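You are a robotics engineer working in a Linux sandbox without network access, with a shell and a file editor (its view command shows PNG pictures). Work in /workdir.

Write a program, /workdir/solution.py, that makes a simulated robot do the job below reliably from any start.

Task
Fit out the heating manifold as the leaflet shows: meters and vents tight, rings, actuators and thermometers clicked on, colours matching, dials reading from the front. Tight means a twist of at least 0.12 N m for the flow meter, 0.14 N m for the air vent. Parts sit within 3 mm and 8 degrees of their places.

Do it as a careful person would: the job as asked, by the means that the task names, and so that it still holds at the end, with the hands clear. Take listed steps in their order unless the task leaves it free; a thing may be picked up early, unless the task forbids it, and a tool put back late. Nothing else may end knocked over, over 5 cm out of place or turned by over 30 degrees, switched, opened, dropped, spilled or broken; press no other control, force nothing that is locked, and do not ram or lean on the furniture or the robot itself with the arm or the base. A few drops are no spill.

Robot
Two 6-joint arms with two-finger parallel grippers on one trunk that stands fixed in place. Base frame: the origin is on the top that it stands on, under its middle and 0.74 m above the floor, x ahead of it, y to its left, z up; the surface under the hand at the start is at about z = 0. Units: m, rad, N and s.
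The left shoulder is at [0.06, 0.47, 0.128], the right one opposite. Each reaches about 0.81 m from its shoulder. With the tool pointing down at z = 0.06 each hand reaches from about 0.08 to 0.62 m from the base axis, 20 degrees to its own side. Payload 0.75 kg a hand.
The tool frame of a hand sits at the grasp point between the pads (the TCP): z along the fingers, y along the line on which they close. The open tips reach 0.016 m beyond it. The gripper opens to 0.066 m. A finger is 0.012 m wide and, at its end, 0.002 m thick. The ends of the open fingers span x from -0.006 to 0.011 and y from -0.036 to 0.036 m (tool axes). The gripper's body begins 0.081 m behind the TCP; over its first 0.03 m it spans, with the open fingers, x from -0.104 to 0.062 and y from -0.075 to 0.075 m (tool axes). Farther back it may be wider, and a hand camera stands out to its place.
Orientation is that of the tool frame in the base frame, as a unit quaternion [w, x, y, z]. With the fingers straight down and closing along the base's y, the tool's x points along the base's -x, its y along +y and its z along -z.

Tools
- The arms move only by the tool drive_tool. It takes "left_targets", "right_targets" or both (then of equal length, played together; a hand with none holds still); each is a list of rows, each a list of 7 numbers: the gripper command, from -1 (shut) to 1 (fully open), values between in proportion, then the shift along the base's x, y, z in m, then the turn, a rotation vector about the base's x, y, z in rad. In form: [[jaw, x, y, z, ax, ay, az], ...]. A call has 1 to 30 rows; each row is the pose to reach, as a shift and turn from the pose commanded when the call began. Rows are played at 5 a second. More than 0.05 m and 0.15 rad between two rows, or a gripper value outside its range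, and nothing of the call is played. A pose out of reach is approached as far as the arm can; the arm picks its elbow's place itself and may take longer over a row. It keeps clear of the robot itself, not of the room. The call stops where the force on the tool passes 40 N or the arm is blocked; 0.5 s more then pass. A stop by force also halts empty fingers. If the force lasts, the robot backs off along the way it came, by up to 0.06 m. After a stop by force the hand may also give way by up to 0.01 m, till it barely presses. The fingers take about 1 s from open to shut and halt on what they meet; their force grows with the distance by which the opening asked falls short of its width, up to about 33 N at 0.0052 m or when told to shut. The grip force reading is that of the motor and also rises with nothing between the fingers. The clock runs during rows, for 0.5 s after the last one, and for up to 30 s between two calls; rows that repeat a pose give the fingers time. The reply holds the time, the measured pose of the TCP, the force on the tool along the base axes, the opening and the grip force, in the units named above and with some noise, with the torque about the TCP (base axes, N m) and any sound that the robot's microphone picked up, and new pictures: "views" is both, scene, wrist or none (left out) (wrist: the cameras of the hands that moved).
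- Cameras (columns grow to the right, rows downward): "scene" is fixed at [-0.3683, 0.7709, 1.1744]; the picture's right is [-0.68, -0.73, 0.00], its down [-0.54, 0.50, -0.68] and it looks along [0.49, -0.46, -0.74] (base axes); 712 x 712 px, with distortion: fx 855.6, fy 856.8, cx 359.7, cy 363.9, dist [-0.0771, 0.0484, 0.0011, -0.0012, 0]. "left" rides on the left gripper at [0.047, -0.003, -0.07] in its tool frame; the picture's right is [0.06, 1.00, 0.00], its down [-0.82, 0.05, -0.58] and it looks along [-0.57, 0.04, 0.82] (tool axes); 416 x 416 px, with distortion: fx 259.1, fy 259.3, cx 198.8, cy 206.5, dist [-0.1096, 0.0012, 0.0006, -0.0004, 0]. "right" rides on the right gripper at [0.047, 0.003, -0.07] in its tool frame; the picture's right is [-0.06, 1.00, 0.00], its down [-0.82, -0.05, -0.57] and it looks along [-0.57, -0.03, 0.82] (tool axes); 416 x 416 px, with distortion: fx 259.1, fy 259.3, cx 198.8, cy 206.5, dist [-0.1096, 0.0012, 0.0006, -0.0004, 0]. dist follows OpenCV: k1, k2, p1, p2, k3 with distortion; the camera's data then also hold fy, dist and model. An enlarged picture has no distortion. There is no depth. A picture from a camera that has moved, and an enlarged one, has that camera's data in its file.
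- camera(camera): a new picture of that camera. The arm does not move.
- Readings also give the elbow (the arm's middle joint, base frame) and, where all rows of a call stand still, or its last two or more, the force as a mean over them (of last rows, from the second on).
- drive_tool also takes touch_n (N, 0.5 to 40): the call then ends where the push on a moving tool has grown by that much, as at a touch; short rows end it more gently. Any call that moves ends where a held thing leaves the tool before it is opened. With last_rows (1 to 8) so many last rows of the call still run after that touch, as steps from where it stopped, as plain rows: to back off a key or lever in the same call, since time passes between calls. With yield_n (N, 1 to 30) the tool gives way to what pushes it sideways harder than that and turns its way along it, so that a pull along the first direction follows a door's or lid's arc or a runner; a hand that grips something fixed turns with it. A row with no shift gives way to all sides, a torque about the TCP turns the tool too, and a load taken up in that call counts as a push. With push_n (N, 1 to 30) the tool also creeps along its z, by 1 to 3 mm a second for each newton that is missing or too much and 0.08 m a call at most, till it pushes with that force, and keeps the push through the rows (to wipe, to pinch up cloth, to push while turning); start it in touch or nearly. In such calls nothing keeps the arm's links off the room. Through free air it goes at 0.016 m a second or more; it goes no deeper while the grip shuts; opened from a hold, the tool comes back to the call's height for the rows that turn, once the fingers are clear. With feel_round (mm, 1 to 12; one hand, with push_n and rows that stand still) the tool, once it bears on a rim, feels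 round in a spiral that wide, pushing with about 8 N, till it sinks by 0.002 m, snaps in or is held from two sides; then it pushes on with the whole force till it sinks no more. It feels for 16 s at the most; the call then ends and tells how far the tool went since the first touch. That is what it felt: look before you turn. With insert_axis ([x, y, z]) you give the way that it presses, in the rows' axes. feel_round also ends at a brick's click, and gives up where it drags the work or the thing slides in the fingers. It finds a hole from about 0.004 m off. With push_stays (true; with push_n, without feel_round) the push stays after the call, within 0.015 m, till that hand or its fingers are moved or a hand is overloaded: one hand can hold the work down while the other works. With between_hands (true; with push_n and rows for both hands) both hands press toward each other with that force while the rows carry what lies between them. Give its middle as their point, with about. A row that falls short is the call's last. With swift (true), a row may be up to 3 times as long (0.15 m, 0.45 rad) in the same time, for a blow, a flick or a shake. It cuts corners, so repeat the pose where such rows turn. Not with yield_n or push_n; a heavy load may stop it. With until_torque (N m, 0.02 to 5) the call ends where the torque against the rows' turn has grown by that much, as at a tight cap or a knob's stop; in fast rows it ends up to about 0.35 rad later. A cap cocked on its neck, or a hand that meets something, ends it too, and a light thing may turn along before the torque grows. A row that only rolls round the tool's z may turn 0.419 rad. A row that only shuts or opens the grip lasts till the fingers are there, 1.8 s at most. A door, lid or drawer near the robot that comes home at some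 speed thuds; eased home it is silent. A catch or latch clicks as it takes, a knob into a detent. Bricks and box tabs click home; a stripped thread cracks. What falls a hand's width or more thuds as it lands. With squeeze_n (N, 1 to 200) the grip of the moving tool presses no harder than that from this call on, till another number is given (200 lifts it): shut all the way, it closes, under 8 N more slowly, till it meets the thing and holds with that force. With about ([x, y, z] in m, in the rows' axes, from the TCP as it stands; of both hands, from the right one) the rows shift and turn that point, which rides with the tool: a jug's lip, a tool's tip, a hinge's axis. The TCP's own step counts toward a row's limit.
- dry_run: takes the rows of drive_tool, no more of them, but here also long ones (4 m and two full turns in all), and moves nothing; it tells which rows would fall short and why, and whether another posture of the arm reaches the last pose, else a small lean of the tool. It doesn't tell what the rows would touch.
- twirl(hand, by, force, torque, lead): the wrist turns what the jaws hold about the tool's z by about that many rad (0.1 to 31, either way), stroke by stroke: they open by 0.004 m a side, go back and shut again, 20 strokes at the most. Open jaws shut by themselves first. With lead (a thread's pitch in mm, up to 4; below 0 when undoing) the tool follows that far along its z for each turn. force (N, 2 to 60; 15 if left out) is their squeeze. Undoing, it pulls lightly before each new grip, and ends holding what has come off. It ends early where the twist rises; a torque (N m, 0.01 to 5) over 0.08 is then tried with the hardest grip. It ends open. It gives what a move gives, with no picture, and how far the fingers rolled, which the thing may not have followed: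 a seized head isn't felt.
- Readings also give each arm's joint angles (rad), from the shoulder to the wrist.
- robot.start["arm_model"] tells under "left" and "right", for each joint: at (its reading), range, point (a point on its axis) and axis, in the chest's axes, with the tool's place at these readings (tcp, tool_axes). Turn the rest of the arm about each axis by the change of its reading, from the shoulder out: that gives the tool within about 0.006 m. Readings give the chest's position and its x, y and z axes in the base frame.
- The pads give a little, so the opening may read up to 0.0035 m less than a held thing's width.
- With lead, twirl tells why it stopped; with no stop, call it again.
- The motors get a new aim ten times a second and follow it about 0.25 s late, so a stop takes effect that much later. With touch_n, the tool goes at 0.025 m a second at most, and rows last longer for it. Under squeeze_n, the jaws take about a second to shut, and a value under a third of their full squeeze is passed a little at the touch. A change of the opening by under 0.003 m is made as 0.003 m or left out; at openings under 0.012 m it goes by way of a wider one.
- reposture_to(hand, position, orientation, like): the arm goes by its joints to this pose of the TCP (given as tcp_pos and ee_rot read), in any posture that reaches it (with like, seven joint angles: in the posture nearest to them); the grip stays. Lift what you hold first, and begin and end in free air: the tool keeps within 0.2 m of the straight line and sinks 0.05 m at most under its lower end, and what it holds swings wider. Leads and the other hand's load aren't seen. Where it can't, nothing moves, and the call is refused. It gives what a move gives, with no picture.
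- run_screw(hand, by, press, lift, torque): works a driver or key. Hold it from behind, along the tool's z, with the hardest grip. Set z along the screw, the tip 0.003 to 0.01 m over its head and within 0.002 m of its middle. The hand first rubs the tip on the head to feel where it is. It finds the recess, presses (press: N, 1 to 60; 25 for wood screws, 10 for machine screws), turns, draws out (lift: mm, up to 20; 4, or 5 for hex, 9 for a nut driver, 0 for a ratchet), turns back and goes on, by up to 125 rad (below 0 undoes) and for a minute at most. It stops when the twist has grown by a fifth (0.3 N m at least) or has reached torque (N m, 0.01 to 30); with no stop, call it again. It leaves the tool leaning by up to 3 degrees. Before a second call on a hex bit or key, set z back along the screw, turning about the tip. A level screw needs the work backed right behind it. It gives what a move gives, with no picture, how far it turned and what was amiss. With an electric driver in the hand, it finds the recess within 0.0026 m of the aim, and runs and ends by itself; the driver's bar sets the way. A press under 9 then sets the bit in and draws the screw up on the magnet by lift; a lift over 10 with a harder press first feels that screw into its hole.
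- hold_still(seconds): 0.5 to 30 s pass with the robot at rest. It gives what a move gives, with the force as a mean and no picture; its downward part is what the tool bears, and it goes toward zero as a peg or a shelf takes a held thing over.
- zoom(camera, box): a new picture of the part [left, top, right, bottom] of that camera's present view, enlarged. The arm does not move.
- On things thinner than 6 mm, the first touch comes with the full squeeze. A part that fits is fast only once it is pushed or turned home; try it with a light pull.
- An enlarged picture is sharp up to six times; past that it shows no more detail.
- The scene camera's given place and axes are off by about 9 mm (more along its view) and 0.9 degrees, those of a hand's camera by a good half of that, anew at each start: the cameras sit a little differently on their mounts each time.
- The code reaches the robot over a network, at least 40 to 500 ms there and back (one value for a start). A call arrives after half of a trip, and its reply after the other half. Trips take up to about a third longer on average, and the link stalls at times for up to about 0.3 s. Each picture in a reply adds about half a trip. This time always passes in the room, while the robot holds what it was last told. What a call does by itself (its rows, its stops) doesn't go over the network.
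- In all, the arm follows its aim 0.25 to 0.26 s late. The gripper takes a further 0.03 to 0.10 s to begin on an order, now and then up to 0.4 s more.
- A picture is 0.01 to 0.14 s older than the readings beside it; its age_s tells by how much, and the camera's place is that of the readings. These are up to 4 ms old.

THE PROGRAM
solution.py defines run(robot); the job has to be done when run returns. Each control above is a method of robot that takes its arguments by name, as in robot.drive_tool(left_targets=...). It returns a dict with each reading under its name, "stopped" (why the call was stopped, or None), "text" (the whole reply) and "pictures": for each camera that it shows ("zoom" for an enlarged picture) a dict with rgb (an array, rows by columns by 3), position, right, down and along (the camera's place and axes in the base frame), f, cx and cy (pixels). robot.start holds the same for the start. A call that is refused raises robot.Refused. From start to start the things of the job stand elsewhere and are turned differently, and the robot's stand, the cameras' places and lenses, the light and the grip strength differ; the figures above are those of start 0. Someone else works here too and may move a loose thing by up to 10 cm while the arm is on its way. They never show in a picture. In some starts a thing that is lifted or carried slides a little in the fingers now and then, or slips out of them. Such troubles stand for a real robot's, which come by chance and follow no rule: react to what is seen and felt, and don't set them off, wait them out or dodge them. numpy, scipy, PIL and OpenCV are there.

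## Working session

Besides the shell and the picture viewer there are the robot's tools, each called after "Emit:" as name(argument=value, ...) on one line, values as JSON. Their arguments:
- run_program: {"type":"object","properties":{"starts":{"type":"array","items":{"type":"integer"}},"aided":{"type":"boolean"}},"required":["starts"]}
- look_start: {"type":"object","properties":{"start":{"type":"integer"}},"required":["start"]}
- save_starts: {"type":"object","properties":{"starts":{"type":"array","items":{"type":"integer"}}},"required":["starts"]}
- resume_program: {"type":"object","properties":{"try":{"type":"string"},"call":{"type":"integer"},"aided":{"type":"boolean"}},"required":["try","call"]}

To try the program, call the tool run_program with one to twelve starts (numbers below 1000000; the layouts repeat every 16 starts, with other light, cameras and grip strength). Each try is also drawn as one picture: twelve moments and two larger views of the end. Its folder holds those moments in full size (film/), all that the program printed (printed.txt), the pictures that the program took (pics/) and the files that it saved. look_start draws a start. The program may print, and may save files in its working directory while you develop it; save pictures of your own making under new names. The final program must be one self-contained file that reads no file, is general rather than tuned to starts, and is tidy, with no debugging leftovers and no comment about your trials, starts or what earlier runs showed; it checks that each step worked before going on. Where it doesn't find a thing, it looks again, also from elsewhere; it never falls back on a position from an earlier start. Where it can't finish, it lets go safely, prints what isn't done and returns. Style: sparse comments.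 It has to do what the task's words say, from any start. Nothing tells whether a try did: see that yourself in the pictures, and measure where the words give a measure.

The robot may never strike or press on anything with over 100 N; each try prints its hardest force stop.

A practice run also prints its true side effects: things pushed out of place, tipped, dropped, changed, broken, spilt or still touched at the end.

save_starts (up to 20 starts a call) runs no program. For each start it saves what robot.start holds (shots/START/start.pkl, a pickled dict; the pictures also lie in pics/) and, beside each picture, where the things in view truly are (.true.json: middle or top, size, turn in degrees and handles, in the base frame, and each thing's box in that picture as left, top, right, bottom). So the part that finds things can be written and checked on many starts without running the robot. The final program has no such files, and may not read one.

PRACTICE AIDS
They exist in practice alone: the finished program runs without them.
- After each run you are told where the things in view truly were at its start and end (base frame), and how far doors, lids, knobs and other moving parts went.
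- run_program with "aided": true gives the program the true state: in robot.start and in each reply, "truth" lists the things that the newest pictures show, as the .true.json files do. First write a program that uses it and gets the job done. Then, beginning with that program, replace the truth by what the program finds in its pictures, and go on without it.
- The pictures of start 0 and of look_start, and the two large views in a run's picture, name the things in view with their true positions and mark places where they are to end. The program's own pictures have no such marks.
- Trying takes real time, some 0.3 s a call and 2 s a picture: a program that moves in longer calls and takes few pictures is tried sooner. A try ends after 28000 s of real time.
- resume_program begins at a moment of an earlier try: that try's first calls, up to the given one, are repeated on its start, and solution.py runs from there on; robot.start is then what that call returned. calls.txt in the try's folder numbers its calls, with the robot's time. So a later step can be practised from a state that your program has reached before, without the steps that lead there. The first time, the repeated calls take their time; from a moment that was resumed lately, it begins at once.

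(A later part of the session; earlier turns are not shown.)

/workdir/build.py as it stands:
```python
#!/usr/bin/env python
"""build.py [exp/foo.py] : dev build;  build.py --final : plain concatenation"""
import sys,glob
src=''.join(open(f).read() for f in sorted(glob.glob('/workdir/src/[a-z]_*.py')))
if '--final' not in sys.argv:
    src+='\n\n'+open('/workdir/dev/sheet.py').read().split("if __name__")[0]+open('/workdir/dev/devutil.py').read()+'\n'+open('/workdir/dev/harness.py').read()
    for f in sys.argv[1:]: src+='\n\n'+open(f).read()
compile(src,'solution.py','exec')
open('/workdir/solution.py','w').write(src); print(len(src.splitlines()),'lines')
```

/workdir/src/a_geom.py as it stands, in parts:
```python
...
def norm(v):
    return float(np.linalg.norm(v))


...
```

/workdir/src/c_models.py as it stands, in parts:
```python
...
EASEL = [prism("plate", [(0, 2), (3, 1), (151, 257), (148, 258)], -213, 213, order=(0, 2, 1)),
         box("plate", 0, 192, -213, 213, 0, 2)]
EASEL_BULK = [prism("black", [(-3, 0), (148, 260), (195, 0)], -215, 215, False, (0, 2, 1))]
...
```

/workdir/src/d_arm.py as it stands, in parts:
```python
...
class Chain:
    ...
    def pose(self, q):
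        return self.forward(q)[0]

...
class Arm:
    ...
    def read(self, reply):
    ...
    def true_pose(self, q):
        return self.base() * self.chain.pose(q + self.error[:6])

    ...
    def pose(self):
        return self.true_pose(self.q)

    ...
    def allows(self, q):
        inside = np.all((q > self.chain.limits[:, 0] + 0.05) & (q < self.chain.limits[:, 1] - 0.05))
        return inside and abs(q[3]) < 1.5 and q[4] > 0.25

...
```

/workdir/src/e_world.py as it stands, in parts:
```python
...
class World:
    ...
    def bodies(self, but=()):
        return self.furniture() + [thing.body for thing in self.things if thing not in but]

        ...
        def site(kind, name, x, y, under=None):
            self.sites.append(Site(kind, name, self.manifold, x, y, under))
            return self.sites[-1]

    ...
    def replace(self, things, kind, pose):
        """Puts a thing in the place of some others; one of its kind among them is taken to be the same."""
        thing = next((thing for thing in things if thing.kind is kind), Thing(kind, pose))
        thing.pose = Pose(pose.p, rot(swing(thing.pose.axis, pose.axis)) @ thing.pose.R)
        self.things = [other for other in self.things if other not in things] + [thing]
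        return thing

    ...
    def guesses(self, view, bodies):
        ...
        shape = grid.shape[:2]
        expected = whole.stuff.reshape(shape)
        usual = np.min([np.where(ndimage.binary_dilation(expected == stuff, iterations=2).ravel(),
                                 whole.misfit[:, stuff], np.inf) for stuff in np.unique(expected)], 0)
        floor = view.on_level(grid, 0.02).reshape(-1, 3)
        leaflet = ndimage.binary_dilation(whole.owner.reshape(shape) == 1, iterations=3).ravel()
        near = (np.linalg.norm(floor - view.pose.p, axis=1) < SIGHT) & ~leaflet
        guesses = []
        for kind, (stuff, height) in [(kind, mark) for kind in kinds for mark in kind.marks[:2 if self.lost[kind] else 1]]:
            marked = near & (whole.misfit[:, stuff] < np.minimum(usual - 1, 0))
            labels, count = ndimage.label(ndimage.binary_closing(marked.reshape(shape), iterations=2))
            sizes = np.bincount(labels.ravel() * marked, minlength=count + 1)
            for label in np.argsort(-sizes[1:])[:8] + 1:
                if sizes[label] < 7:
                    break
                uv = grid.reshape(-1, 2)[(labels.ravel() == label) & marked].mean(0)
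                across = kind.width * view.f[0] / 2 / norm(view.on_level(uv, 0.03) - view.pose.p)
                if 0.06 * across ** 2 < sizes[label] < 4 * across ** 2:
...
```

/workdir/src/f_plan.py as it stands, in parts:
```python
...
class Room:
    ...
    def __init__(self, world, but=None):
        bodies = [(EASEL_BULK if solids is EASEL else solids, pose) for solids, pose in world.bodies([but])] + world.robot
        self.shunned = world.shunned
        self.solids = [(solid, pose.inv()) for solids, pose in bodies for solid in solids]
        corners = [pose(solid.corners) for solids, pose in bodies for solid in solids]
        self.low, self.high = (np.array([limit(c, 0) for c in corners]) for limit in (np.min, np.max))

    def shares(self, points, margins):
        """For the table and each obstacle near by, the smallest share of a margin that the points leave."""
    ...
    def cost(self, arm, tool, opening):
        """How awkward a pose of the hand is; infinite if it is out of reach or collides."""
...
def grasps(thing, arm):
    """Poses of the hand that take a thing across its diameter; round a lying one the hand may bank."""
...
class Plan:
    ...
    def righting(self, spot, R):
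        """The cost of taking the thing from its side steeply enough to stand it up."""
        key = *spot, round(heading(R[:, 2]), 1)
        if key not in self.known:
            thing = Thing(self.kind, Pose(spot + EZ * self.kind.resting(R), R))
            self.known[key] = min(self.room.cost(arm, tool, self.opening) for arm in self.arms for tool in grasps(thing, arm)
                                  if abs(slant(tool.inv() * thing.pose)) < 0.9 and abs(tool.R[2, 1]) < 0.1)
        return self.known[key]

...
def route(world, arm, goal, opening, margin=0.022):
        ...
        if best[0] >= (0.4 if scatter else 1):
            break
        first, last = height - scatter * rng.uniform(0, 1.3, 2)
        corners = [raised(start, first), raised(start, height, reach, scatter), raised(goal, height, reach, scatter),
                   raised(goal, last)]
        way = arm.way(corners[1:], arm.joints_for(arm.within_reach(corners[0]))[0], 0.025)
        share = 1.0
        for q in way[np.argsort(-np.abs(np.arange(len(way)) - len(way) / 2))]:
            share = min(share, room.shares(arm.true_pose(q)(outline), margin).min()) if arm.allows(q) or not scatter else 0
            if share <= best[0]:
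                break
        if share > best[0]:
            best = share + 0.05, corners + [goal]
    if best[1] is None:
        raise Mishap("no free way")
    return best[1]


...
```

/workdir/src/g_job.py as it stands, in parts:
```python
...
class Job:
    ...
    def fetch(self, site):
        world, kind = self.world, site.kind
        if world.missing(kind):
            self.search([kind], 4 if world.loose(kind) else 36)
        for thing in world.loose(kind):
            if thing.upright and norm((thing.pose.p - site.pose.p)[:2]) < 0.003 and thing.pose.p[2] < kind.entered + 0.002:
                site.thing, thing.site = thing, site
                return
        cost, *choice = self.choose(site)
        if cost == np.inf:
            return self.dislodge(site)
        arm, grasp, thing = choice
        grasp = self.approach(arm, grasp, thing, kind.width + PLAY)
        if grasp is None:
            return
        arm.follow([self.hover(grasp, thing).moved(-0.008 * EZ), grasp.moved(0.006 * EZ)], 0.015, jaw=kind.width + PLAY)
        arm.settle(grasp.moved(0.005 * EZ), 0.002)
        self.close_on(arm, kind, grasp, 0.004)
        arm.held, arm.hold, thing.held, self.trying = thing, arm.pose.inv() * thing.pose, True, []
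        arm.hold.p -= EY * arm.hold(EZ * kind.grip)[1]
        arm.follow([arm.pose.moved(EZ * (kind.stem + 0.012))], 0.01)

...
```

```bash
cd /workdir; cp -r src old/src_040; python - <<'E'
import re
def rep(f,a,b):
    s=open(f).read(); assert s.count(a)==1,(f,a,s.count(a)); open(f,'w').write(s.replace(a,b))
rep('src/e_world.py','''        for kind, (stuff, height) in [(kind, mark) for kind in kinds for mark in kind.marks[:2 if self.lost[kind] else 1]]:
''','''        marks = [(kind, *mark) for kind in kinds for mark in kind.marks[:2 if self.lost[kind] else 1]]
        for kind, stuff, height in marks:
''')
rep('src/f_plan.py','''        bodies = [(EASEL_BULK if solids is EASEL else solids, pose) for solids, pose in world.bodies([but])] + world.robot
''','''        bodies = [(EASEL_BULK if solids is EASEL else solids, pose) for solids, pose in world.bodies([but])]
        bodies += world.robot
''')
rep('src/f_plan.py','''            self.known[key] = min(self.room.cost(arm, tool, self.opening) for arm in self.arms for tool in grasps(thing, arm)
''','''            self.known[key] = min(self.room.cost(arm, tool, self.opening)
                                  for arm in self.arms for tool in grasps(thing, arm)
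''')
rep('src/f_plan.py','''            share = min(share, room.shares(arm.true_pose(q)(outline), margin).min()) if arm.allows(q) or not scatter else 0
''','''            allowed = arm.allows(q) or not scatter
            share = min(share, room.shares(arm.true_pose(q)(outline), margin).min()) if allowed else 0
''')
rep('src/g_job.py','''            if thing.upright and norm((thing.pose.p - site.pose.p)[:2]) < 0.003 and thing.pose.p[2] < kind.entered + 0.002:
''','''            centred = norm((thing.pose.p - site.pose.p)[:2]) < 0.003
            if thing.upright and centred and thing.pose.p[2] < kind.entered + 0.002:
''') if False else None
E
awk 'length>120{print FILENAME": "FNR": "length": "$0}' src/*.py
```

```text
src/g_job.py: 212: 121:         """Looks at a thing from above; gives the pose of the hand as that corrects it, or None if it no longer suits."""
src/g_job.py: 234: 123:             if thing.upright and norm((thing.pose.p - site.pose.p)[:2]) < 0.003 and thing.pose.p[2] < kind.entered + 0.002:
```

```bash
cd /workdir; python - <<'E'
def rep(f,a,b):
    s=open(f).read(); assert s.count(a)==1,(f,a,s.count(a)); open(f,'w').write(s.replace(a,b))
rep('src/g_job.py','''            if thing.upright and norm((thing.pose.p - site.pose.p)[:2]) < 0.003 and thing.pose.p[2] < kind.entered + 0.002:
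''','''            centred = norm((thing.pose.p - site.pose.p)[:2]) < 0.003
            if thing.upright and centred and thing.pose.p[2] < kind.entered + 0.002:
''')
rep('src/g_job.py','''"""Looks at a thing from above; gives the pose of the hand as that corrects it, or None if it no longer suits."""''','''"""Looks at a thing from above; gives the hand's pose as that corrects it, or None if it no longer suits."""''')
E
awk 'length>120{print FILENAME": "FNR": "length": "$0}' src/*.py; python build.py --final; python -m pyflakes solution.py 2>&1 | head; cat dev/harness.py; cat exp/all.py
```

```text
2166 lines
python3.13: No module named pyflakes
import os, sys, io, traceback, functools
class Rec:
    """Records every call; keeps pictures as png."""
    def __init__(s,robot,n0=0):
        s._r=robot; s.start=robot.start; s.Refused=robot.Refused; s.n=n0; s.calls=[]; s.t=robot.start.get('t',0); s.truth=robot.start.get('truth'); s.npic=0
    def __getattr__(s,name):
        if name.startswith('_'): raise AttributeError(name)
        def call(**kw):
            s.n+=1
            try: r=getattr(s._r,name)(**kw)
            except s.Refused as e:
                s.calls.append((s.n,name,kw,('refused',str(e)))); log('REFUSED',name,e); raise
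            s.t=r.get('t',s.t)
            if r.get('truth'): s.truth=r['truth']
            s.calls.append((s.n,name,kw,{k:v for k,v in r.items() if k not in('pictures','arm_model')})); s.last=r
            for p in (r.get('pictures') or {}).values(): p['call']=s.n; s.npic+=1
            if r.get('stopped'): log('STOPPED:',r['stopped'])
            if r.get('heard'): log('HEARD',r['heard'])
            return r
        return call
REC=None; SUMMARY=[]; T0=time.time(); LOGF=None
def log(*a):
    line=(f'[{REC.n} {REC.t:.0f}s] ' if REC else '')+' '.join(str(x) for x in a)
    if LOGF: LOGF.write(line+'\n'); LOGF.flush()
    else: print(line)
def pack(r):
    r=dict(r)
    if r.get('pictures'):
        r['pictures']={k:{**p,'rgb':cv2.imencode('.png',np.asarray(p['rgb']),[cv2.IMWRITE_PNG_COMPRESSION,1])[1]} for k,p in r['pictures'].items()}
    return r
def unpack(r):
    r=dict(r)
    if r.get('pictures'): r['pictures']={k:{**p,'rgb':cv2.imdecode(p['rgb'],1)} for k,p in r['pictures'].items()}
    return r
def _consts():
    c={'kind:'+k.name:k for k in KINDS}
    c.update({n:globals()[n] for n in ('TRAY','EASEL','TRUNK','ARM_BASE')}); c.update({f'finger{s}':f for s,f in FINGERS.items()}); return c
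class _P(pickle.Pickler):
    def __init__(s,h): super().__init__(h); s.ids={id(v):k for k,v in _consts().items()}
    def persistent_id(s,o):
        if isinstance(o,Rec) or type(o).__name__=='Replay': return 'robot'
        if isinstance(o,type) and globals().get(o.__name__) is o: return 'class:'+o.__name__
        return s.ids.get(id(o))
def dump(o,f):
    with open(f,'wb') as h: _P(h).dump(o)
def load(f,robot=None):
    c=_consts()
    class _U(pickle.Unpickler):
        def persistent_load(s,i): return robot if i=='robot' else c[i] if i in c else globals()[i[6:]]
    return _U(open(f,'rb')).load()
def _vget(s):
    d={k:v for k,v in s.__dict__.items() if k not in('image','tones','rgb','blocked')}
    d['png']=cv2.imencode('.png',s.rgb,[cv2.IMWRITE_PNG_COMPRESSION,3])[1]; return d
def _vset(s,d):
    s.__dict__.update(d)
    if 'png' in d:
        s.rgb=cv2.imdecode(s.__dict__.pop('png'),1); s.image=s.rgb.astype(np.float32); s.blocked=np.zeros(s.rgb.shape[:2],bool)
        s.tones=balanced(s.image)
View.__getstate__=_vget; View.__setstate__=_vset
_vinit=View.__init__
def _v2(s,p): _vinit(s,p); s.call=p.get('call',0)
View.__init__=_v2
def P6(d): return np.round(d*U,1)
def mm(p): return np.round(np.asarray(p)*1000,1)
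def wrapm(cls,name,before=None,after=None):
    f=getattr(cls,name) if isinstance(cls,type) else cls[name]
    @functools.wraps(f)
    def g(*a,**k):
        if before: before(*a,**k)
        t=time.process_time(); r=f(*a,**k); CPU[name]=CPU.get(name,0)+time.process_time()-t
        if after: after(r,*a,**k)
        return r
    setattr(cls,name,g) if isinstance(cls,type) else cls.__setitem__(name,g)
CPU={}
def tdesc(t): return f'{t.kind.name}@{mm(t.pose.p)} tilt {np.degrees(np.arccos(np.clip(t.pose.axis[2],-1,1))):.0f}'
def hdesc(a,p): return f'{a.name[0].upper()} {mm(p.p)} yaw {np.degrees(p.yaw-np.pi)%360:.0f} tilt {np.degrees(np.arccos(np.clip(-p.axis[2],-1,1))):.0f} q {a.joints_for(p)[0].round(2)}'
def tru(thing,arm=None):
    T=REC.truth; T=T.get('things') if isinstance(T,dict) else T
    arm=arm or JOB[0].active
    if not T or arm is None: return ''
    key=thing.kind.name.split()[-1]; c=[(arm.base()(t['centre'])-thing.middle,t) for t in T if key in t['name'] and 'centre' in t]
    if not c: return ''
    d,t=min(c,key=lambda x:norm(x[0]))
    return f"TRUE{mm(d)} tilt {t.get('tilt')} z {t['centre'][2]}" if norm(d)<0.3 else ''
JOB=[None]; COUNT=[]
def instrument():
    os.makedirs('v',exist_ok=True)
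    def ck(job,site,*a):
        dump(job,f'ck_{REC.n}.pkl'); log('=====',site.name,f'real {time.time()-T0:.0f}')
    wrapm(Job,'fit',ck,lambda r,job,site: (log('done' if site.done else 'NOT DONE',site.name),site.done or SUMMARY.append('NOT DONE '+site.name)))
    def step(job,f,*a):
        if f.__name__ in('fetch','deliver','fasten'): dump(job,f'ck_{REC.n}.pkl'); log('--',f.__name__)
    wrapm(Job,'attempt',step)
    wrapm(Job,'recover',lambda job,arm: (log('MISHAP','w',mm(arm.width),hdesc(arm,arm.pose)),COUNT.append(1)))
    LAST=[None]; mi=Mishap.__init__
    def m2(s,*a): mi(s,*a); LAST[0]=a
    Mishap.__init__=m2
    wrapm(Job,'choose',None,lambda r,*a: log('choose',tdesc(r[3]),hdesc(r[1],r[2]),'cost %.1f'%r[0]) if r[0]<np.inf else log('nothing to choose'))
    wrapm(Plan,'shove',None,lambda r,p,*a: log('SHOVE',tdesc(p.thing),*((hdesc(r[1],r[2]),mm(r[3]),'cost %.1f'%r[0]) if r[0]<np.inf else ['impossible'])))
    wrapm(Job,'search',lambda job,kinds,*a: log('search',[(k.name,job.world.missing(k)) for k in kinds if job.world.missing(k)]),
          lambda r,job,kinds,*a: log('searched, missing',[(k.name,job.world.missing(k)) for k in kinds if job.world.missing(k)]))
    S={}
    def s0(w,view,hand):
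        S['t']=list(w.things); dump((w,view,hand),f'v/{view.call}.pkl')
    def s1(r,w,view,hand):
        for t in S['t']:
            if t not in w.things: log('   gone',tdesc(t),'view',view.call)
        for t in w.things:
            if t not in S['t']: log('   found',tdesc(t),'view',view.call,f'range {t.range:.2f}')
    wrapm(World,'lose',lambda w,t: log('   lose',tdesc(t)))
    wrapm(World,'survey',s0,s1); wrapm(World,'guesses'); wrapm(globals(),'route'); wrapm(globals(),'lookout'); wrapm(Arm,'way')
    wrapm(World,'find_furniture',None,lambda r,w,v,d: (log('furniture',round(w.easel_proof),[(mm(p.p)[:2],round(p.yaw,2)) for _,p in w.furniture()]),dump(v,'v/scene.pkl')))
    wrapm(World,'read_dial',None,lambda r,*a: log('   dial',r if r is None else round(np.degrees(r),1)))
    wrapm(World,'check_site',lambda w,view,site,hand: dump((w,view,hand,w.sites.index(site)),f'v/{view.call}s.pkl'),lambda r,w,v,site,hand: log('   site',r,site.thing and mm(site.thing.pose.p[2]),FITS[-1],tru(site.thing)))
    def sg0(a,view,*x,**k): S['cam']=a.camera_model(view.q)[0]
    def sg1(r,a,view,*x,**k):
        if not r or len(a.sightings)<9 or norm(view.pose.p-S['cam'].p)>0.001: log('   sight',r,FITS[-1],'cam change',P6(view.pose.minus(S['cam'])),'local',mm(a.local))
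    wrapm(Arm,'sight',sg0,sg1)
    FITS=[]
    wrapm(Fit,'refine',None,lambda r,f,*a,**k: FITS.append(f'{f.count}/{f.share:.2f}') or FITS.__delitem__(slice(0,-5)))
    def h0(job,a,view): S['hold']=a.hold; dump((job.world,view,a),f'v/{view.call}h.pkl')
    wrapm(Job,'check_hold',h0,lambda r,job,a,view: log('   hold',FITS[-2:],'change',P6(a.hold.minus(S['hold'])),'slant',round(np.degrees(slant(a.hold)),1),'w',mm(a.width),tru(a.held,a)))
    def st0(a,*x,**k): S['n']=REC.n
    wrapm(Arm,'settle',st0,lambda r,a,goal,tol,*x: log('   settle',mm(r),'of',mm(tol),'in',REC.n-S['n']))
    def b1(r,a,goal,force=0,**k):
        log('   bear',force,'miss',mm(a.pose.p-goal.p),'F',a.force,('origin z %.1f'%((a.pose*a.hold).p[2]*1000)) if a.held else '')
    wrapm(Arm,'bear',None,b1)
    TW=[]
    wrapm(Arm,'roll',None,lambda r,a,by: TW.append(('%d' if by>.2 else '(%d)')%round(r*100)) if by>0 else None)
    def g1(r,a,o):
        if o==0: log('   shut',mm(a.width))
        elif TW: log('   twists',*TW,'z',mm(a.pose.p[2])); TW.clear()
    wrapm(Arm,'grip',None,g1)
    def pm(r,a,tool,op):
        if REC.calls and REC.calls[-1][1]=='dry_run' and S.get('dry')!=REC.n: S['dry']=REC.n; log('   permits',r,'cramp',mm(a.cramp(tool)),hdesc(a,tool),str(REC.calls[-1][3].get('text'))[:110])
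    wrapm(Arm,'permits',None,pm)
    wrapm(Job,'set_down',lambda job,a,goal: log('   set down',mm(goal.p),hdesc(a,goal*a.hold.inv())))
    wrapm(Job,'insert',lambda job,a,site,goal: log('   insert',mm(goal.p),hdesc(a,goal*a.hold.inv())))
def devrun(robot,main,ck=None):
    global REC,LOGF
    REC=Rec(robot,int(ck.split('_')[-1][:-4]) if ck else 0); LOGF=open('log.txt','w'); instrument()
    globals()['print']=lambda *a,**k: log('PRINT',*a) if not k else __import__('builtins').print(*a,**k)
    try:
        JOB[0]=load(ck,REC) if ck else Job(REC); main(JOB[0])
    except Exception: traceback.print_exc(file=sys.stdout); traceback.print_exc(file=LOGF)
    finally:
        pickle.dump((pack(robot.start),REC.calls),open('calls.pkl','wb'))
        log('cpu',{k:round(v) for k,v in CPU.items()})
        print(f'calls {REC.n} pics {REC.npic} sim {REC.t:.0f}s real {time.time()-T0:.0f}s cpu {time.process_time():.0f}s mishaps {len(COUNT)}',*SUMMARY,file=sys.stdout)
def run(robot): devrun(robot,Job.run)
```

Emit:
run_program(starts=[2000,2001,2002,2003,2004,2005,2006,2007,2008,2009,2010,2014], aided=false)

```text
start 2000: the program ran to its end; ended at 1404 s after 1107 calls; force stops 0; side effects: none; picture: runs/041_start2000/film.png
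truly, at the start (base frame, m): lock collar middle [0.21, 0.491, 0.006], turned 7.0 degrees; lock collar middle [0.506, 0.5, 0.006], turned 38.0 degrees; lock collar middle [0.073, 0.188, 0.006], turned 140.0 degrees; lock collar middle [0.163, 0.338, 0.006], turned -123.0 degrees; flow meter middle [0.337, 0.561, 0.05], turned -77.0 degrees; valve adapter ring middle [0.129, -0.108, 0.006], turned -89.0 degrees; yellow actuator middle [0.168, -0.322, 0.021], turned -29.0 degrees; flow meter middle [0.349, 0.509, 0.05], turned -77.0 degrees; valve adapter ring middle [0.177, -0.246, 0.006], turned -111.0 degrees; green actuator middle [0.405, -0.174, 0.026], turned -85.0 degrees; flow meter middle [0.36, 0.457, 0.05], turned -77.0 degrees; valve adapter ring middle [0.328, -0.179, 0.006], turned -124.0 degrees; orange actuator middle [0.446, -0.318, 0.026], turned -118.0 degrees; flow meter middle [0.372, 0.406, 0.05], turned -77.0 degrees; valve adapter ring middle [0.25, -0.255, 0.006], turned -63.0 degrees; purple actuator middle [0.47, -0.181, 0.026], turned -75.0 degrees
truly, at the end (base frame, m): lock collar middle [0.355, 0.093, 0.09], turned -113.0 degrees; lock collar middle [0.355, 0.148, 0.09], turned -41.0 degrees; lock collar middle [0.355, -0.018, 0.09], turned -89.0 degrees; lock collar middle [0.355, 0.038, 0.09], turned 161.0 degrees; flow meter middle [0.355, 0.148, 0.092], turned 175.0 degrees; yellow actuator middle [0.27, 0.148, 0.092], turned 120.0 degrees; flow meter middle [0.355, 0.093, 0.092], turned -166.0 degrees; green actuator middle [0.27, 0.092, 0.092], turned -70.0 degrees; flow meter middle [0.355, 0.038, 0.092], turned -149.0 degrees; orange actuator middle [0.27, 0.037, 0.092], turned -73.0 degrees; flow meter middle [0.355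, -0.018, 0.092], turned 29.0 degrees; purple actuator middle [0.27, -0.017, 0.092], turned -45.0 degrees; air vent middle [0.27, -0.073, 0.089], turned -47.0 degrees; red thermometer middle [0.355, 0.205, 0.078], turned -90.0 degrees; air vent middle [0.355, -0.073, 0.089], turned 50.0 degrees; blue thermometer middle [0.27, 0.205, 0.078], turned -90.0 degrees

start 2001: the program ran to its end; ended at 1626 s after 1204 calls; force stops 0; side effects: none; picture: runs/041_start2001/film.png
truly, at the start (base frame, m): lock collar middle [0.201, 0.228, 0.006], turned -72.0 degrees; lock collar middle [0.142, -0.04, 0.006], turned 150.0 degrees; lock collar middle [0.181, 0.465, 0.006], turned 98.0 degrees; lock collar middle [0.159, 0.372, 0.006], turned 152.0 degrees; flow meter middle [0.402, 0.392, 0.05], turned -91.0 degrees; valve adapter ring middle [0.166, -0.173, 0.006], turned -106.0 degrees; yellow actuator middle [0.127, -0.296, 0.026], turned -128.0 degrees; flow meter middle [0.401, 0.339, 0.05], turned -91.0 degrees; valve adapter ring middle [0.222, -0.308, 0.006], turned -74.0 degrees; green actuator middle [0.38, -0.289, 0.021], turned -179.0 degrees; flow meter middle [0.4, 0.286, 0.05], turned -91.0 degrees; valve adapter ring middle [0.31, -0.269, 0.006], turned -71.0 degrees; orange actuator middle [0.226, -0.427, 0.026], turned -98.0 degrees; flow meter middle [0.399, 0.233, 0.05], turned -91.0 degrees; valve adapter ring middle [0.309, -0.328, 0.006], turned -75.0 degrees; purple actuator middle [0.335, -0.406, 0.026], turned -87.0 degrees
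truly, at the end (base frame, m): lock collar middle [0.355, -0.007, 0.09], turned -102.0 degrees; lock collar middle [0.355, -0.118, 0.09], turned 165.0 degrees; lock collar middle [0.354, 0.048, 0.09], turned 24.0 degrees; lock collar middle [0.355, -0.062, 0.09], turned -58.0 degrees; flow meter middle [0.355, 0.048, 0.092], turned 179.0 degrees; yellow actuator middle [0.27, 0.048, 0.092], turned 143.0 degrees; flow meter middle [0.355, -0.007, 0.092], turned -122.0 degrees; green actuator middle [0.27, -0.007, 0.092], turned -15.0 degrees; flow meter middle [0.355, -0.062, 0.092], turned 74.0 degrees; orange actuator middle [0.27, -0.062, 0.092], turned -53.0 degrees; flow meter middle [0.355, -0.117, 0.092], turned -2.0 degrees; purple actuator middle [0.27, -0.117, 0.092], turned -42.0 degrees; air vent middle [0.27, -0.173, 0.089], turned -91.0 degrees; red thermometer middle [0.355, 0.105, 0.078], turned -89.0 degrees; air vent middle [0.355, -0.173, 0.089], turned -28.0 degrees; blue thermometer middle [0.27, 0.105, 0.078], turned -90.0 degrees

start 2002: the program ran to its end; ended at 1567 s after 1185 calls; force stops 0; side effects: none; picture: runs/041_start2002/film.png
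truly, at the start (base frame, m): lock collar middle [0.263, 0.373, 0.006], turned 156.0 degrees; lock collar middle [0.259, 0.269, 0.006], turned -166.0 degrees; lock collar middle [0.197, 0.245, 0.006], turned -73.0 degrees; lock collar middle [0.189, 0.533, 0.006], turned 108.0 degrees; flow meter middle [0.414, 0.468, 0.05], turned -91.0 degrees; valve adapter ring middle [0.178, -0.217, 0.006], turned -99.0 degrees; yellow actuator middle [0.13, -0.297, 0.026], turned -125.0 degrees; flow meter middle [0.414, 0.415, 0.05], turned -91.0 degrees; valve adapter ring middle [0.276, -0.345, 0.006], turned -88.0 degrees; green actuator middle [0.376, -0.218, 0.021], turned 11.0 degrees; flow meter middle [0.413, 0.362, 0.05], turned -91.0 degrees; valve adapter ring middle [0.269, -0.21, 0.006], turned -80.0 degrees; orange actuator middle [0.372, -0.404, 0.021], turned 59.0 degrees; flow meter middle [0.412, 0.309, 0.05], turned -91.0 degrees; valve adapter ring middle [0.305, -0.275, 0.006], turned -110.0 degrees; purple actuator middle [0.393, -0.29, 0.026], turned -105.0 degrees
truly, at the end (base frame, m): lock collar middle [0.354, 0.043, 0.09], turned 66.0 degrees; lock collar middle [0.355, -0.013, 0.09], turned 149.0 degrees; lock collar middle [0.356, -0.068, 0.09], turned -73.0 degrees; lock collar middle [0.354, 0.098, 0.09], turned -13.0 degrees; flow meter middle [0.355, 0.098, 0.092], turned -177.0 degrees; yellow actuator middle [0.27, 0.097, 0.092], turned -140.0 degrees; flow meter middle [0.355, 0.043, 0.092], turned -152.0 degrees; green actuator middle [0.27, 0.043, 0.092], turned -90.0 degrees; flow meter middle [0.355, -0.013, 0.092], turned 90.0 degrees; orange actuator middle [0.27, -0.013, 0.092], turned 46.0 degrees; flow meter middle [0.355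, -0.068, 0.092], turned 44.0 degrees; purple actuator middle [0.27, -0.067, 0.092], turned -77.0 degrees; air vent middle [0.27, -0.123, 0.089], turned 164.0 degrees; red thermometer middle [0.355, 0.155, 0.078], turned -90.0 degrees; air vent middle [0.355, -0.123, 0.089], turned -112.0 degrees; blue thermometer middle [0.27, 0.155, 0.078], turned -90.0 degrees

start 2003: the program ran to its end; ended at 2716 s after 2608 calls; force stops 0; side effects: none; picture: runs/041_start2003/film.png
truly, at the start (base frame, m): lock collar middle [0.449, 0.44, 0.006], turned 16.0 degrees; lock collar middle [0.188, 0.312, 0.006], turned -124.0 degrees; lock collar middle [0.364, 0.141, 0.006], turned 166.0 degrees; lock collar middle [0.23, 0.525, 0.006], turned 46.0 degrees; flow meter middle [0.335, 0.449, 0.05], turned -85.0 degrees; valve adapter ring middle [0.082, -0.102, 0.006], turned -140.0 degrees; yellow actuator middle [0.076, -0.321, 0.026], turned -108.0 degrees; flow meter middle [0.34, 0.396, 0.05], turned -85.0 degrees; valve adapter ring middle [0.188, -0.259, 0.006], turned -106.0 degrees; green actuator middle [0.353, -0.227, 0.026], turned -126.0 degrees; flow meter middle [0.345, 0.344, 0.05], turned -85.0 degrees; valve adapter ring middle [0.229, -0.202, 0.006], turned -97.0 degrees; orange actuator middle [0.177, -0.36, 0.026], turned -96.0 degrees; flow meter middle [0.35, 0.291, 0.05], turned -85.0 degrees; valve adapter ring middle [0.155, -0.19, 0.006], turned -119.0 degrees; purple actuator middle [0.372, -0.301, 0.026], turned -75.0 degrees
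truly, at the end (base frame, m): lock collar middle [0.305, -0.012, 0.09], turned -120.0 degrees; lock collar middle [0.305, -0.068, 0.09], turned -123.0 degrees; lock collar middle [0.305, 0.098, 0.09], turned -151.0 degrees; lock collar middle [0.306, 0.042, 0.09], turned -89.0 degrees; flow meter middle [0.305, 0.098, 0.092], turned 171.0 degrees; yellow actuator middle [0.22, 0.097, 0.092], turned 87.0 degrees; flow meter middle [0.305, 0.042, 0.092], turned -129.0 degrees; green actuator middle [0.22, 0.042, 0.092], turned -111.0 degrees; flow meter middle [0.305, -0.012, 0.092], turned -157.0 degrees; orange actuator middle [0.22, -0.012, 0.092], turned -82.0 degrees; flow meter middle [0.305, -0.068, 0.092], turned 111.0 degrees; purple actuator middle [0.22, -0.068, 0.092], turned -45.0 degrees; air vent middle [0.22, -0.123, 0.089], turned 159.0 degrees; red thermometer middle [0.305, 0.155, 0.078], turned -90.0 degrees; air vent middle [0.117, -0.292, 0.014], turned 60.0 degrees; blue thermometer middle [0.22, 0.155, 0.078], turned -91.0 degrees
Trying again after: the air vent caught on the rim
Trying again after: the air vent on the return bar is not in its place
Trying again after: the adapter ring is not where it was seen
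Trying again after: the air vent is not where it was seen
Not done: air vent on the supply bar

start 2004: the program ran to its end; ended at 1912 s after 1238 calls; force stops 0; side effects: none; picture: runs/041_start2004/film.png
truly, at the start (base frame, m): lock collar middle [0.524, 0.463, 0.006], turned 42.0 degrees; lock collar middle [0.173, 0.29, 0.006], turned 76.0 degrees; lock collar middle [0.191, 0.146, 0.006], turned 160.0 degrees; lock collar middle [0.061, 0.308, 0.006], turned -129.0 degrees; flow meter middle [0.357, 0.435, 0.05], turned -108.0 degrees; valve adapter ring middle [0.167, -0.209, 0.006], turned -96.0 degrees; yellow actuator middle [0.209, -0.406, 0.026], turned -97.0 degrees; flow meter middle [0.341, 0.385, 0.05], turned -108.0 degrees; valve adapter ring middle [0.19, -0.314, 0.006], turned -115.0 degrees; green actuator middle [0.377, -0.278, 0.026], turned -78.0 degrees; flow meter middle [0.325, 0.334, 0.05], turned -108.0 degrees; valve adapter ring middle [0.314, -0.287, 0.006], turned -86.0 degrees; orange actuator middle [0.371, -0.438, 0.026], turned -108.0 degrees; flow meter middle [0.308, 0.284, 0.05], turned -108.0 degrees; valve adapter ring middle [0.317, -0.361, 0.006], turned -72.0 degrees; purple actuator middle [0.461, -0.374, 0.026], turned -75.0 degrees
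truly, at the end (base frame, m): lock collar middle [0.355, 0.048, 0.09], turned -48.0 degrees; lock collar middle [0.355, -0.062, 0.09], turned 30.0 degrees; lock collar middle [0.355, -0.117, 0.09], turned -108.0 degrees; lock collar middle [0.355, -0.008, 0.09], turned 140.0 degrees; flow meter middle [0.355, 0.048, 0.092], turned 163.0 degrees; yellow actuator middle [0.27, 0.048, 0.092], turned -156.0 degrees; flow meter middle [0.355, -0.007, 0.092], turned 105.0 degrees; green actuator middle [0.27, -0.007, 0.092], turned -48.0 degrees; flow meter middle [0.355, -0.062, 0.092], turned 103.0 degrees; orange actuator middle [0.27, -0.062, 0.092], turned -48.0 degrees; flow meter middle [0.355, -0.117, 0.092], turned -93.0 degrees; purple actuator middle [0.27, -0.117, 0.092], turned -30.0 degrees; air vent middle [0.27, -0.173, 0.089], turned 179.0 degrees; red thermometer middle [0.355, 0.105, 0.078], turned -90.0 degrees; air vent middle [0.355, -0.173, 0.089], turned -163.0 degrees; blue thermometer middle [0.27, 0.105, 0.078], turned -90.0 degrees

start 2005: the program ran to its end; ended at 2242 s after 2028 calls; force stops 0; side effects: none; picture: runs/041_start2005/film.png
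truly, at the start (base frame, m): lock collar middle [0.237, 0.46, 0.006], turned -151.0 degrees; lock collar middle [0.195, 0.359, 0.006], turned -134.0 degrees; lock collar middle [0.144, 0.296, 0.006], turned -20.0 degrees; flow meter middle [0.392, 0.378, 0.05], turned -99.0 degrees; valve adapter ring middle [0.134, -0.265, 0.006], turned -74.0 degrees; yellow actuator middle [0.226, -0.41, 0.021], turned -179.0 degrees; flow meter middle [0.384, 0.325, 0.05], turned -99.0 degrees; valve adapter ring middle [0.154, -0.333, 0.006], turned -91.0 degrees; green actuator middle [0.389, -0.255, 0.026], turned -84.0 degrees; flow meter middle [0.376, 0.273, 0.05], turned -99.0 degrees; valve adapter ring middle [0.245, -0.273, 0.006], turned -136.0 degrees; orange actuator middle [0.419, -0.411, 0.026], turned -81.0 degrees; flow meter middle [0.369, 0.22, 0.05], turned -99.0 degrees; valve adapter ring middle [0.272, -0.344, 0.006], turned -101.0 degrees; purple actuator middle [0.319, -0.407, 0.026], turned -68.0 degrees; air vent middle [0.333, 0.387, 0.047], turned -99.0 degrees
truly, at the end (base frame, m): lock collar middle [0.356, -0.008, 0.09], turned 90.0 degrees; lock collar middle [0.355, -0.062, 0.09], turned -166.0 degrees; lock collar middle [0.355, -0.118, 0.09], turned -46.0 degrees; lock collar middle [0.356, 0.047, 0.09], turned -135.0 degrees; flow meter middle [0.355, 0.047, 0.092], turned -174.0 degrees; yellow actuator middle [0.27, 0.047, 0.092], turned 143.0 degrees; flow meter middle [0.355, -0.008, 0.092], turned -125.0 degrees; valve adapter ring middle [0.27, -0.118, 0.068], turned -75.0 degrees; green actuator middle [0.27, -0.008, 0.092], turned -99.0 degrees; flow meter middle [0.355, -0.062, 0.092], turned 114.0 degrees; orange actuator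 middle [0.27, -0.062, 0.092], turned 8.0 degrees; flow meter middle [0.355, -0.118, 0.092], turned -35.0 degrees; valve adapter ring middle [0.27, -0.062, 0.068], turned -40.0 degrees; purple actuator middle [0.27, -0.118, 0.092], turned -23.0 degrees; air vent middle [0.355, -0.173, 0.089], turned -94.0 degrees; red thermometer middle [0.355, 0.105, 0.078], turned -90.0 degrees
Trying again after: stopped in row 5 (left hand): the held thing left the tool; the commanded pose is now the measured one
Trying again after: stopped in row 5 (left hand): the held thing left the tool; the commanded pose is now the measured one

start 2006: the program ran to its end; ended at 1725 s after 1167 calls; force stops 0; side effects: none; picture: runs/041_start2006/film.png
truly, at the start (base frame, m): lock collar middle [0.413, 0.526, 0.006], turned 43.0 degrees; lock collar middle [0.431, 0.633, 0.006], turned 39.0 degrees; lock collar middle [0.12, 0.589, 0.006], turned -148.0 degrees; lock collar middle [0.164, 0.779, 0.006], turned 89.0 degrees; flow meter middle [0.268, 0.643, 0.05], turned -81.0 degrees; valve adapter ring middle [0.118, 0.016, 0.006], turned -108.0 degrees; yellow actuator middle [0.092, -0.162, 0.026], turned -122.0 degrees; flow meter middle [0.276, 0.59, 0.05], turned -81.0 degrees; valve adapter ring middle [0.171, -0.133, 0.006], turned 26.0 degrees; green actuator middle [0.441, -0.009, 0.026], turned -118.0 degrees; flow meter middle [0.283, 0.538, 0.05], turned -81.0 degrees; valve adapter ring middle [0.195, -0.029, 0.006], turned -93.0 degrees; orange actuator middle [0.199, -0.213, 0.021], turned 81.0 degrees; flow meter middle [0.291, 0.485, 0.05], turned -81.0 degrees; valve adapter ring middle [0.246, -0.085, 0.006], turned -76.0 degrees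; purple actuator middle [0.402, -0.107, 0.026], turned -94.0 degrees
truly, at the end (base frame, m): lock collar middle [0.305, 0.133, 0.09], turned 59.0 degrees; lock collar middle [0.304, 0.242, 0.09], turned -94.0 degrees; lock collar middle [0.305, 0.187, 0.09], turned 48.0 degrees; lock collar middle [0.305, 0.297, 0.09], turned -75.0 degrees; flow meter middle [0.305, 0.297, 0.092], turned 143.0 degrees; yellow actuator middle [0.22, 0.298, 0.092], turned -107.0 degrees; flow meter middle [0.305, 0.242, 0.092], turned 98.0 degrees; green actuator middle [0.22, 0.243, 0.092], turned 19.0 degrees; flow meter middle [0.305, 0.187, 0.092], turned 84.0 degrees; orange actuator middle [0.22, 0.188, 0.092], turned 25.0 degrees; flow meter middle [0.305, 0.133, 0.092], turned 23.0 degrees; purple actuator middle [0.22, 0.133, 0.092], turned 70.0 degrees; air vent middle [0.22, 0.077, 0.089], turned -88.0 degrees; red thermometer middle [0.305, 0.355, 0.078], turned -90.0 degrees; air vent middle [0.305, 0.077, 0.089], turned -103.0 degrees; blue thermometer middle [0.22, 0.355, 0.079], turned -91.0 degrees

start 2007: the program ran to its end; ended at 1467 s after 1168 calls; force stops 0; side effects: none; picture: runs/041_start2007/film.png
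truly, at the start (base frame, m): lock collar middle [0.141, 0.104, 0.006], turned 6.0 degrees; lock collar middle [0.557, 0.39, 0.006], turned 94.0 degrees; lock collar middle [0.52, 0.313, 0.006], turned 45.0 degrees; lock collar middle [0.182, -0.088, 0.006], turned 168.0 degrees; flow meter middle [0.399, 0.386, 0.05], turned -101.0 degrees; valve adapter ring middle [0.204, -0.288, 0.006], turned -122.0 degrees; yellow actuator middle [0.223, -0.454, 0.026], turned -86.0 degrees; flow meter middle [0.389, 0.334, 0.05], turned -101.0 degrees; valve adapter ring middle [0.099, -0.321, 0.006], turned -64.0 degrees; green actuator middle [0.402, -0.285, 0.026], turned -79.0 degrees; flow meter middle [0.379, 0.282, 0.05], turned -101.0 degrees; valve adapter ring middle [0.278, -0.268, 0.006], turned -76.0 degrees; orange actuator middle [0.307, -0.411, 0.026], turned -79.0 degrees; flow meter middle [0.369, 0.23, 0.05], turned -101.0 degrees; valve adapter ring middle [0.29, -0.348, 0.006], turned -89.0 degrees; purple actuator middle [0.473, -0.323, 0.026], turned -80.0 degrees
truly, at the end (base frame, m): lock collar middle [0.354, -0.062, 0.09], turned -19.0 degrees; lock collar middle [0.355, 0.048, 0.09], turned 5.0 degrees; lock collar middle [0.355, -0.007, 0.09], turned -74.0 degrees; lock collar middle [0.355, -0.117, 0.09], turned -162.0 degrees; flow meter middle [0.355, 0.048, 0.092], turned -177.0 degrees; yellow actuator middle [0.27, 0.048, 0.092], turned -116.0 degrees; flow meter middle [0.355, -0.007, 0.092], turned -111.0 degrees; green actuator middle [0.27, -0.007, 0.092], turned -49.0 degrees; flow meter middle [0.355, -0.062, 0.092], turned 101.0 degrees; orange actuator middle [0.27, -0.062, 0.092], turned -40.0 degrees; flow meter middle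 [0.355, -0.117, 0.092], turned -94.0 degrees; purple actuator middle [0.27, -0.117, 0.092], turned -35.0 degrees; air vent middle [0.27, -0.173, 0.089], turned -172.0 degrees; red thermometer middle [0.355, 0.105, 0.078], turned -90.0 degrees; air vent middle [0.355, -0.173, 0.089], turned -156.0 degrees; blue thermometer middle [0.27, 0.105, 0.078], turned -91.0 degrees
Trying again after: the hand did not get to the lock collar

start 2008: the program ran to its end; ended at 1816 s after 1136 calls; force stops 0; side effects: none; picture: runs/041_start2008/film.png
truly, at the start (base frame, m): lock collar middle [0.339, 0.302, 0.006], turned 61.0 degrees; lock collar middle [0.181, 0.197, 0.006], turned 52.0 degrees; lock collar middle [0.439, 0.423, 0.006], turned 6.0 degrees; lock collar middle [0.129, 0.012, 0.006], turned -141.0 degrees; flow meter middle [0.364, 0.548, 0.05], turned -99.0 degrees; valve adapter ring middle [0.189, -0.168, 0.006], turned 174.0 degrees; flow meter middle [0.356, 0.495, 0.05], turned -99.0 degrees; valve adapter ring middle [0.128, -0.131, 0.006], turned -60.0 degrees; green actuator middle [0.367, -0.16, 0.026], turned -99.0 degrees; flow meter middle [0.347, 0.443, 0.05], turned -99.0 degrees; valve adapter ring middle [0.292, -0.157, 0.006], turned -105.0 degrees; orange actuator middle [0.307, -0.318, 0.026], turned -101.0 degrees; flow meter middle [0.339, 0.39, 0.05], turned -99.0 degrees; valve adapter ring middle [0.24, -0.258, 0.006], turned -106.0 degrees; purple actuator middle [0.383, -0.275, 0.021], turned 177.0 degrees; air vent middle [0.305, 0.557, 0.047], turned -99.0 degrees
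truly, at the end (base frame, m): lock collar middle [0.355, 0.093, 0.09], turned 45.0 degrees; lock collar middle [0.355, 0.038, 0.09], turned 23.0 degrees; lock collar middle [0.355, 0.147, 0.09], turned 171.0 degrees; lock collar middle [0.355, -0.017, 0.09], turned -34.0 degrees; flow meter middle [0.355, 0.147, 0.092], turned 157.0 degrees; yellow actuator middle [0.27, 0.148, 0.092], turned -64.0 degrees; flow meter middle [0.355, 0.093, 0.092], turned -145.0 degrees; green actuator middle [0.27, 0.092, 0.092], turned -99.0 degrees; flow meter middle [0.355, 0.038, 0.092], turned 66.0 degrees; orange actuator middle [0.27, 0.037, 0.092], turned -71.0 degrees; flow meter middle [0.355, -0.017, 0.092], turned 6.0 degrees; purple actuator middle [0.27, -0.018, 0.092], turned 76.0 degrees; air vent middle [0.27, -0.073, 0.089], turned -156.0 degrees; red thermometer middle [0.355, 0.205, 0.078], turned -90.0 degrees; air vent middle [0.355, -0.073, 0.089], turned 167.0 degrees; blue thermometer middle [0.27, 0.205, 0.078], turned -91.0 degrees

start 2009: the program ran to its end; ended at 1804 s after 1316 calls; force stops 0; side effects: none; picture: runs/041_start2009/film.png
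truly, at the start (base frame, m): lock collar middle [0.027, 0.254, 0.006], turned -130.0 degrees; lock collar middle [0.275, 0.22, 0.006], turned 87.0 degrees; lock collar middle [0.162, 0.147, 0.006], turned 173.0 degrees; lock collar middle [0.202, 0.463, 0.006], turned 153.0 degrees; flow meter middle [0.42, 0.414, 0.05], turned -76.0 degrees; valve adapter ring middle [0.172, -0.259, 0.006], turned -89.0 degrees; yellow actuator middle [0.139, -0.323, 0.026], turned -66.0 degrees; flow meter middle [0.433, 0.363, 0.05], turned -76.0 degrees; valve adapter ring middle [0.236, -0.29, 0.006], turned -116.0 degrees; green actuator middle [0.366, -0.276, 0.026], turned -76.0 degrees; flow meter middle [0.447, 0.311, 0.05], turned -76.0 degrees; valve adapter ring middle [0.303, -0.254, 0.006], turned -92.0 degrees; orange actuator middle [0.299, -0.47, 0.021], turned 61.0 degrees; flow meter middle [0.46, 0.26, 0.05], turned -76.0 degrees; valve adapter ring middle [0.308, -0.349, 0.006], turned -110.0 degrees; purple actuator middle [0.392, -0.394, 0.026], turned -121.0 degrees
truly, at the end (base frame, m): lock collar middle [0.356, -0.008, 0.09], turned -132.0 degrees; lock collar middle [0.355, -0.063, 0.09], turned 160.0 degrees; lock collar middle [0.355, -0.118, 0.09], turned -171.0 degrees; lock collar middle [0.355, 0.048, 0.09], turned 48.0 degrees; flow meter middle [0.355, 0.048, 0.092], turned -166.0 degrees; yellow actuator middle [0.27, 0.048, 0.092], turned -140.0 degrees; flow meter middle [0.355, -0.007, 0.092], turned -120.0 degrees; green actuator middle [0.27, -0.007, 0.092], turned -46.0 degrees; flow meter middle [0.355, -0.062, 0.092], turned 74.0 degrees; orange actuator middle [0.27, -0.062, 0.092], turned 60.0 degrees; flow meter middle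 [0.355, -0.117, 0.092], turned -105.0 degrees; purple actuator middle [0.27, -0.117, 0.092], turned -76.0 degrees; air vent middle [0.27, -0.173, 0.089], turned -143.0 degrees; red thermometer middle [0.355, 0.105, 0.078], turned -90.0 degrees; air vent middle [0.355, -0.173, 0.089], turned -114.0 degrees; blue thermometer middle [0.27, 0.105, 0.078], turned -90.0 degrees

start 2010: the program ran to its end; ended at 1445 s after 1107 calls; force stops 0; side effects: none; picture: runs/041_start2010/film.png
truly, at the start (base frame, m): lock collar middle [0.132, 0.29, 0.006], turned 100.0 degrees; lock collar middle [0.151, 0.08, 0.006], turned 166.0 degrees; lock collar middle [0.239, 0.393, 0.006], turned 17.0 degrees; lock collar middle [0.428, 0.162, 0.006], turned -99.0 degrees; flow meter middle [0.417, 0.499, 0.05], turned -87.0 degrees; valve adapter ring middle [0.143, -0.109, 0.006], turned -58.0 degrees; yellow actuator middle [0.262, -0.39, 0.026], turned -94.0 degrees; flow meter middle [0.42, 0.446, 0.05], turned -87.0 degrees; valve adapter ring middle [0.168, -0.301, 0.006], turned -51.0 degrees; green actuator middle [0.447, -0.21, 0.026], turned -61.0 degrees; flow meter middle [0.422, 0.393, 0.05], turned -87.0 degrees; valve adapter ring middle [0.307, -0.205, 0.006], turned -89.0 degrees; orange actuator middle [0.42, -0.401, 0.026], turned -86.0 degrees; flow meter middle [0.425, 0.34, 0.05], turned -87.0 degrees; valve adapter ring middle [0.298, -0.281, 0.006], turned 94.0 degrees; purple actuator middle [0.426, -0.318, 0.026], turned -89.0 degrees
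truly, at the end (base frame, m): lock collar middle [0.356, 0.042, 0.09], turned 54.0 degrees; lock collar middle [0.355, -0.068, 0.09], turned 165.0 degrees; lock collar middle [0.354, 0.097, 0.09], turned -58.0 degrees; lock collar middle [0.356, -0.012, 0.09], turned 19.0 degrees; flow meter middle [0.355, 0.098, 0.092], turned 167.0 degrees; yellow actuator middle [0.27, 0.098, 0.092], turned -48.0 degrees; flow meter middle [0.355, 0.043, 0.092], turned -157.0 degrees; green actuator middle [0.27, 0.043, 0.092], turned -32.0 degrees; flow meter middle [0.355, -0.012, 0.092], turned -139.0 degrees; orange actuator middle [0.27, -0.012, 0.092], turned -41.0 degrees; flow meter middle [0.355, -0.067, 0.092], turned 48.0 degrees; purple actuator middle [0.27, -0.067, 0.092], turned -59.0 degrees; air vent middle [0.27, -0.123, 0.089], turned -158.0 degrees; air vent middle [0.355, -0.123, 0.089], turned -158.0 degrees; blue thermometer middle [0.27, 0.155, 0.078], turned -91.0 degrees; fittings holder middle [0.39, 0.418, 0.014], turned -87.0 degrees

start 2014: the program ran to its end; ended at 1565 s after 1218 calls; force stops 0; side effects: none; picture: runs/041_start2014/film.png
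truly, at the start (base frame, m): lock collar middle [0.25, 0.434, 0.006], turned 3.0 degrees; lock collar middle [0.136, 0.193, 0.006], turned -180.0 degrees; lock collar middle [0.463, 0.15, 0.006], turned 161.0 degrees; lock collar middle [0.103, 0.343, 0.006], turned -121.0 degrees; flow meter middle [0.489, 0.399, 0.05], turned -95.0 degrees; valve adapter ring middle [0.14, -0.255, 0.006], turned -117.0 degrees; yellow actuator middle [0.161, -0.344, 0.021], turned 145.0 degrees; flow meter middle [0.484, 0.347, 0.05], turned -95.0 degrees; valve adapter ring middle [0.238, -0.328, 0.006], turned -124.0 degrees; green actuator middle [0.382, -0.264, 0.026], turned -76.0 degrees; flow meter middle [0.48, 0.294, 0.05], turned -95.0 degrees; valve adapter ring middle [0.316, -0.288, 0.006], turned -80.0 degrees; orange actuator middle [0.354, -0.466, 0.021], turned -175.0 degrees; flow meter middle [0.475, 0.241, 0.05], turned -95.0 degrees; valve adapter ring middle [0.241, -0.256, 0.006], turned -74.0 degrees; purple actuator middle [0.422, -0.376, 0.026], turned -112.0 degrees
truly, at the end (base frame, m): lock collar middle [0.355, 0.047, 0.09], turned -86.0 degrees; lock collar middle [0.355, -0.118, 0.09], turned -16.0 degrees; lock collar middle [0.355, -0.062, 0.09], turned 12.0 degrees; lock collar middle [0.355, -0.008, 0.09], turned 134.0 degrees; flow meter middle [0.355, 0.047, 0.092], turned 175.0 degrees; yellow actuator middle [0.27, 0.047, 0.092], turned 136.0 degrees; flow meter middle [0.355, -0.008, 0.092], turned 100.0 degrees; green actuator middle [0.27, -0.008, 0.092], turned -60.0 degrees; flow meter middle [0.355, -0.062, 0.092], turned 87.0 degrees; orange actuator middle [0.27, -0.063, 0.092], turned 15.0 degrees; flow meter middle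 [0.355, -0.118, 0.092], turned -111.0 degrees; purple actuator middle [0.27, -0.118, 0.092], turned -66.0 degrees; air vent middle [0.27, -0.173, 0.089], turned 166.0 degrees; red thermometer middle [0.355, 0.105, 0.078], turned -91.0 degrees; air vent middle [0.355, -0.173, 0.089], turned -106.0 degrees; blue thermometer middle [0.27, 0.105, 0.078], turned -91.0 degrees
```

```bash
cd /workdir; ls runs/041_start2003 runs/041_start2003/film; ls runs/041_start2003/pics | wc -l; cat runs/041_start2003/printed.txt; head -5 runs/041_start2003/calls.txt; for s in 2005 2010; do ls runs/041_start$s/film; done
```

```text
runs/041_start2003:
calls.txt
film
film.png
pics
printed.txt
solution.py

runs/041_start2003/film:
00_0s.png
01_82s.png
02_141s.png
03_280s.png
04_432s.png
05_726s.png
06_895s.png
07_1222s.png
08_1502s.png
09_2048s.png
10_2392s.png
11_2716s.png
1162
Trying again after: the air vent caught on the rim
Trying again after: the air vent on the return bar is not in its place
Trying again after: the adapter ring is not where it was seen
Trying again after: the air vent is not where it was seen
Not done: air vent on the supply bar
1 0.8 s reposture_to
2 4.4 s drive_tool
3 5.2 s reposture_to
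4 8.2 s drive_tool
5 8.3 s camera
00_0s.png
01_50s.png
02_138s.png
03_214s.png
04_332s.png
05_512s.png
06_776s.png
07_962s.png
08_1186s.png
09_1458s.png
10_1992s.png
11_2242s.png
00_0s.png
01_37s.png
02_91s.png
03_146s.png
04_238s.png
05_329s.png
06_505s.png
07_694s.png
08_857s.png
09_1004s.png
10_1240s.png
11_1445s.png
```

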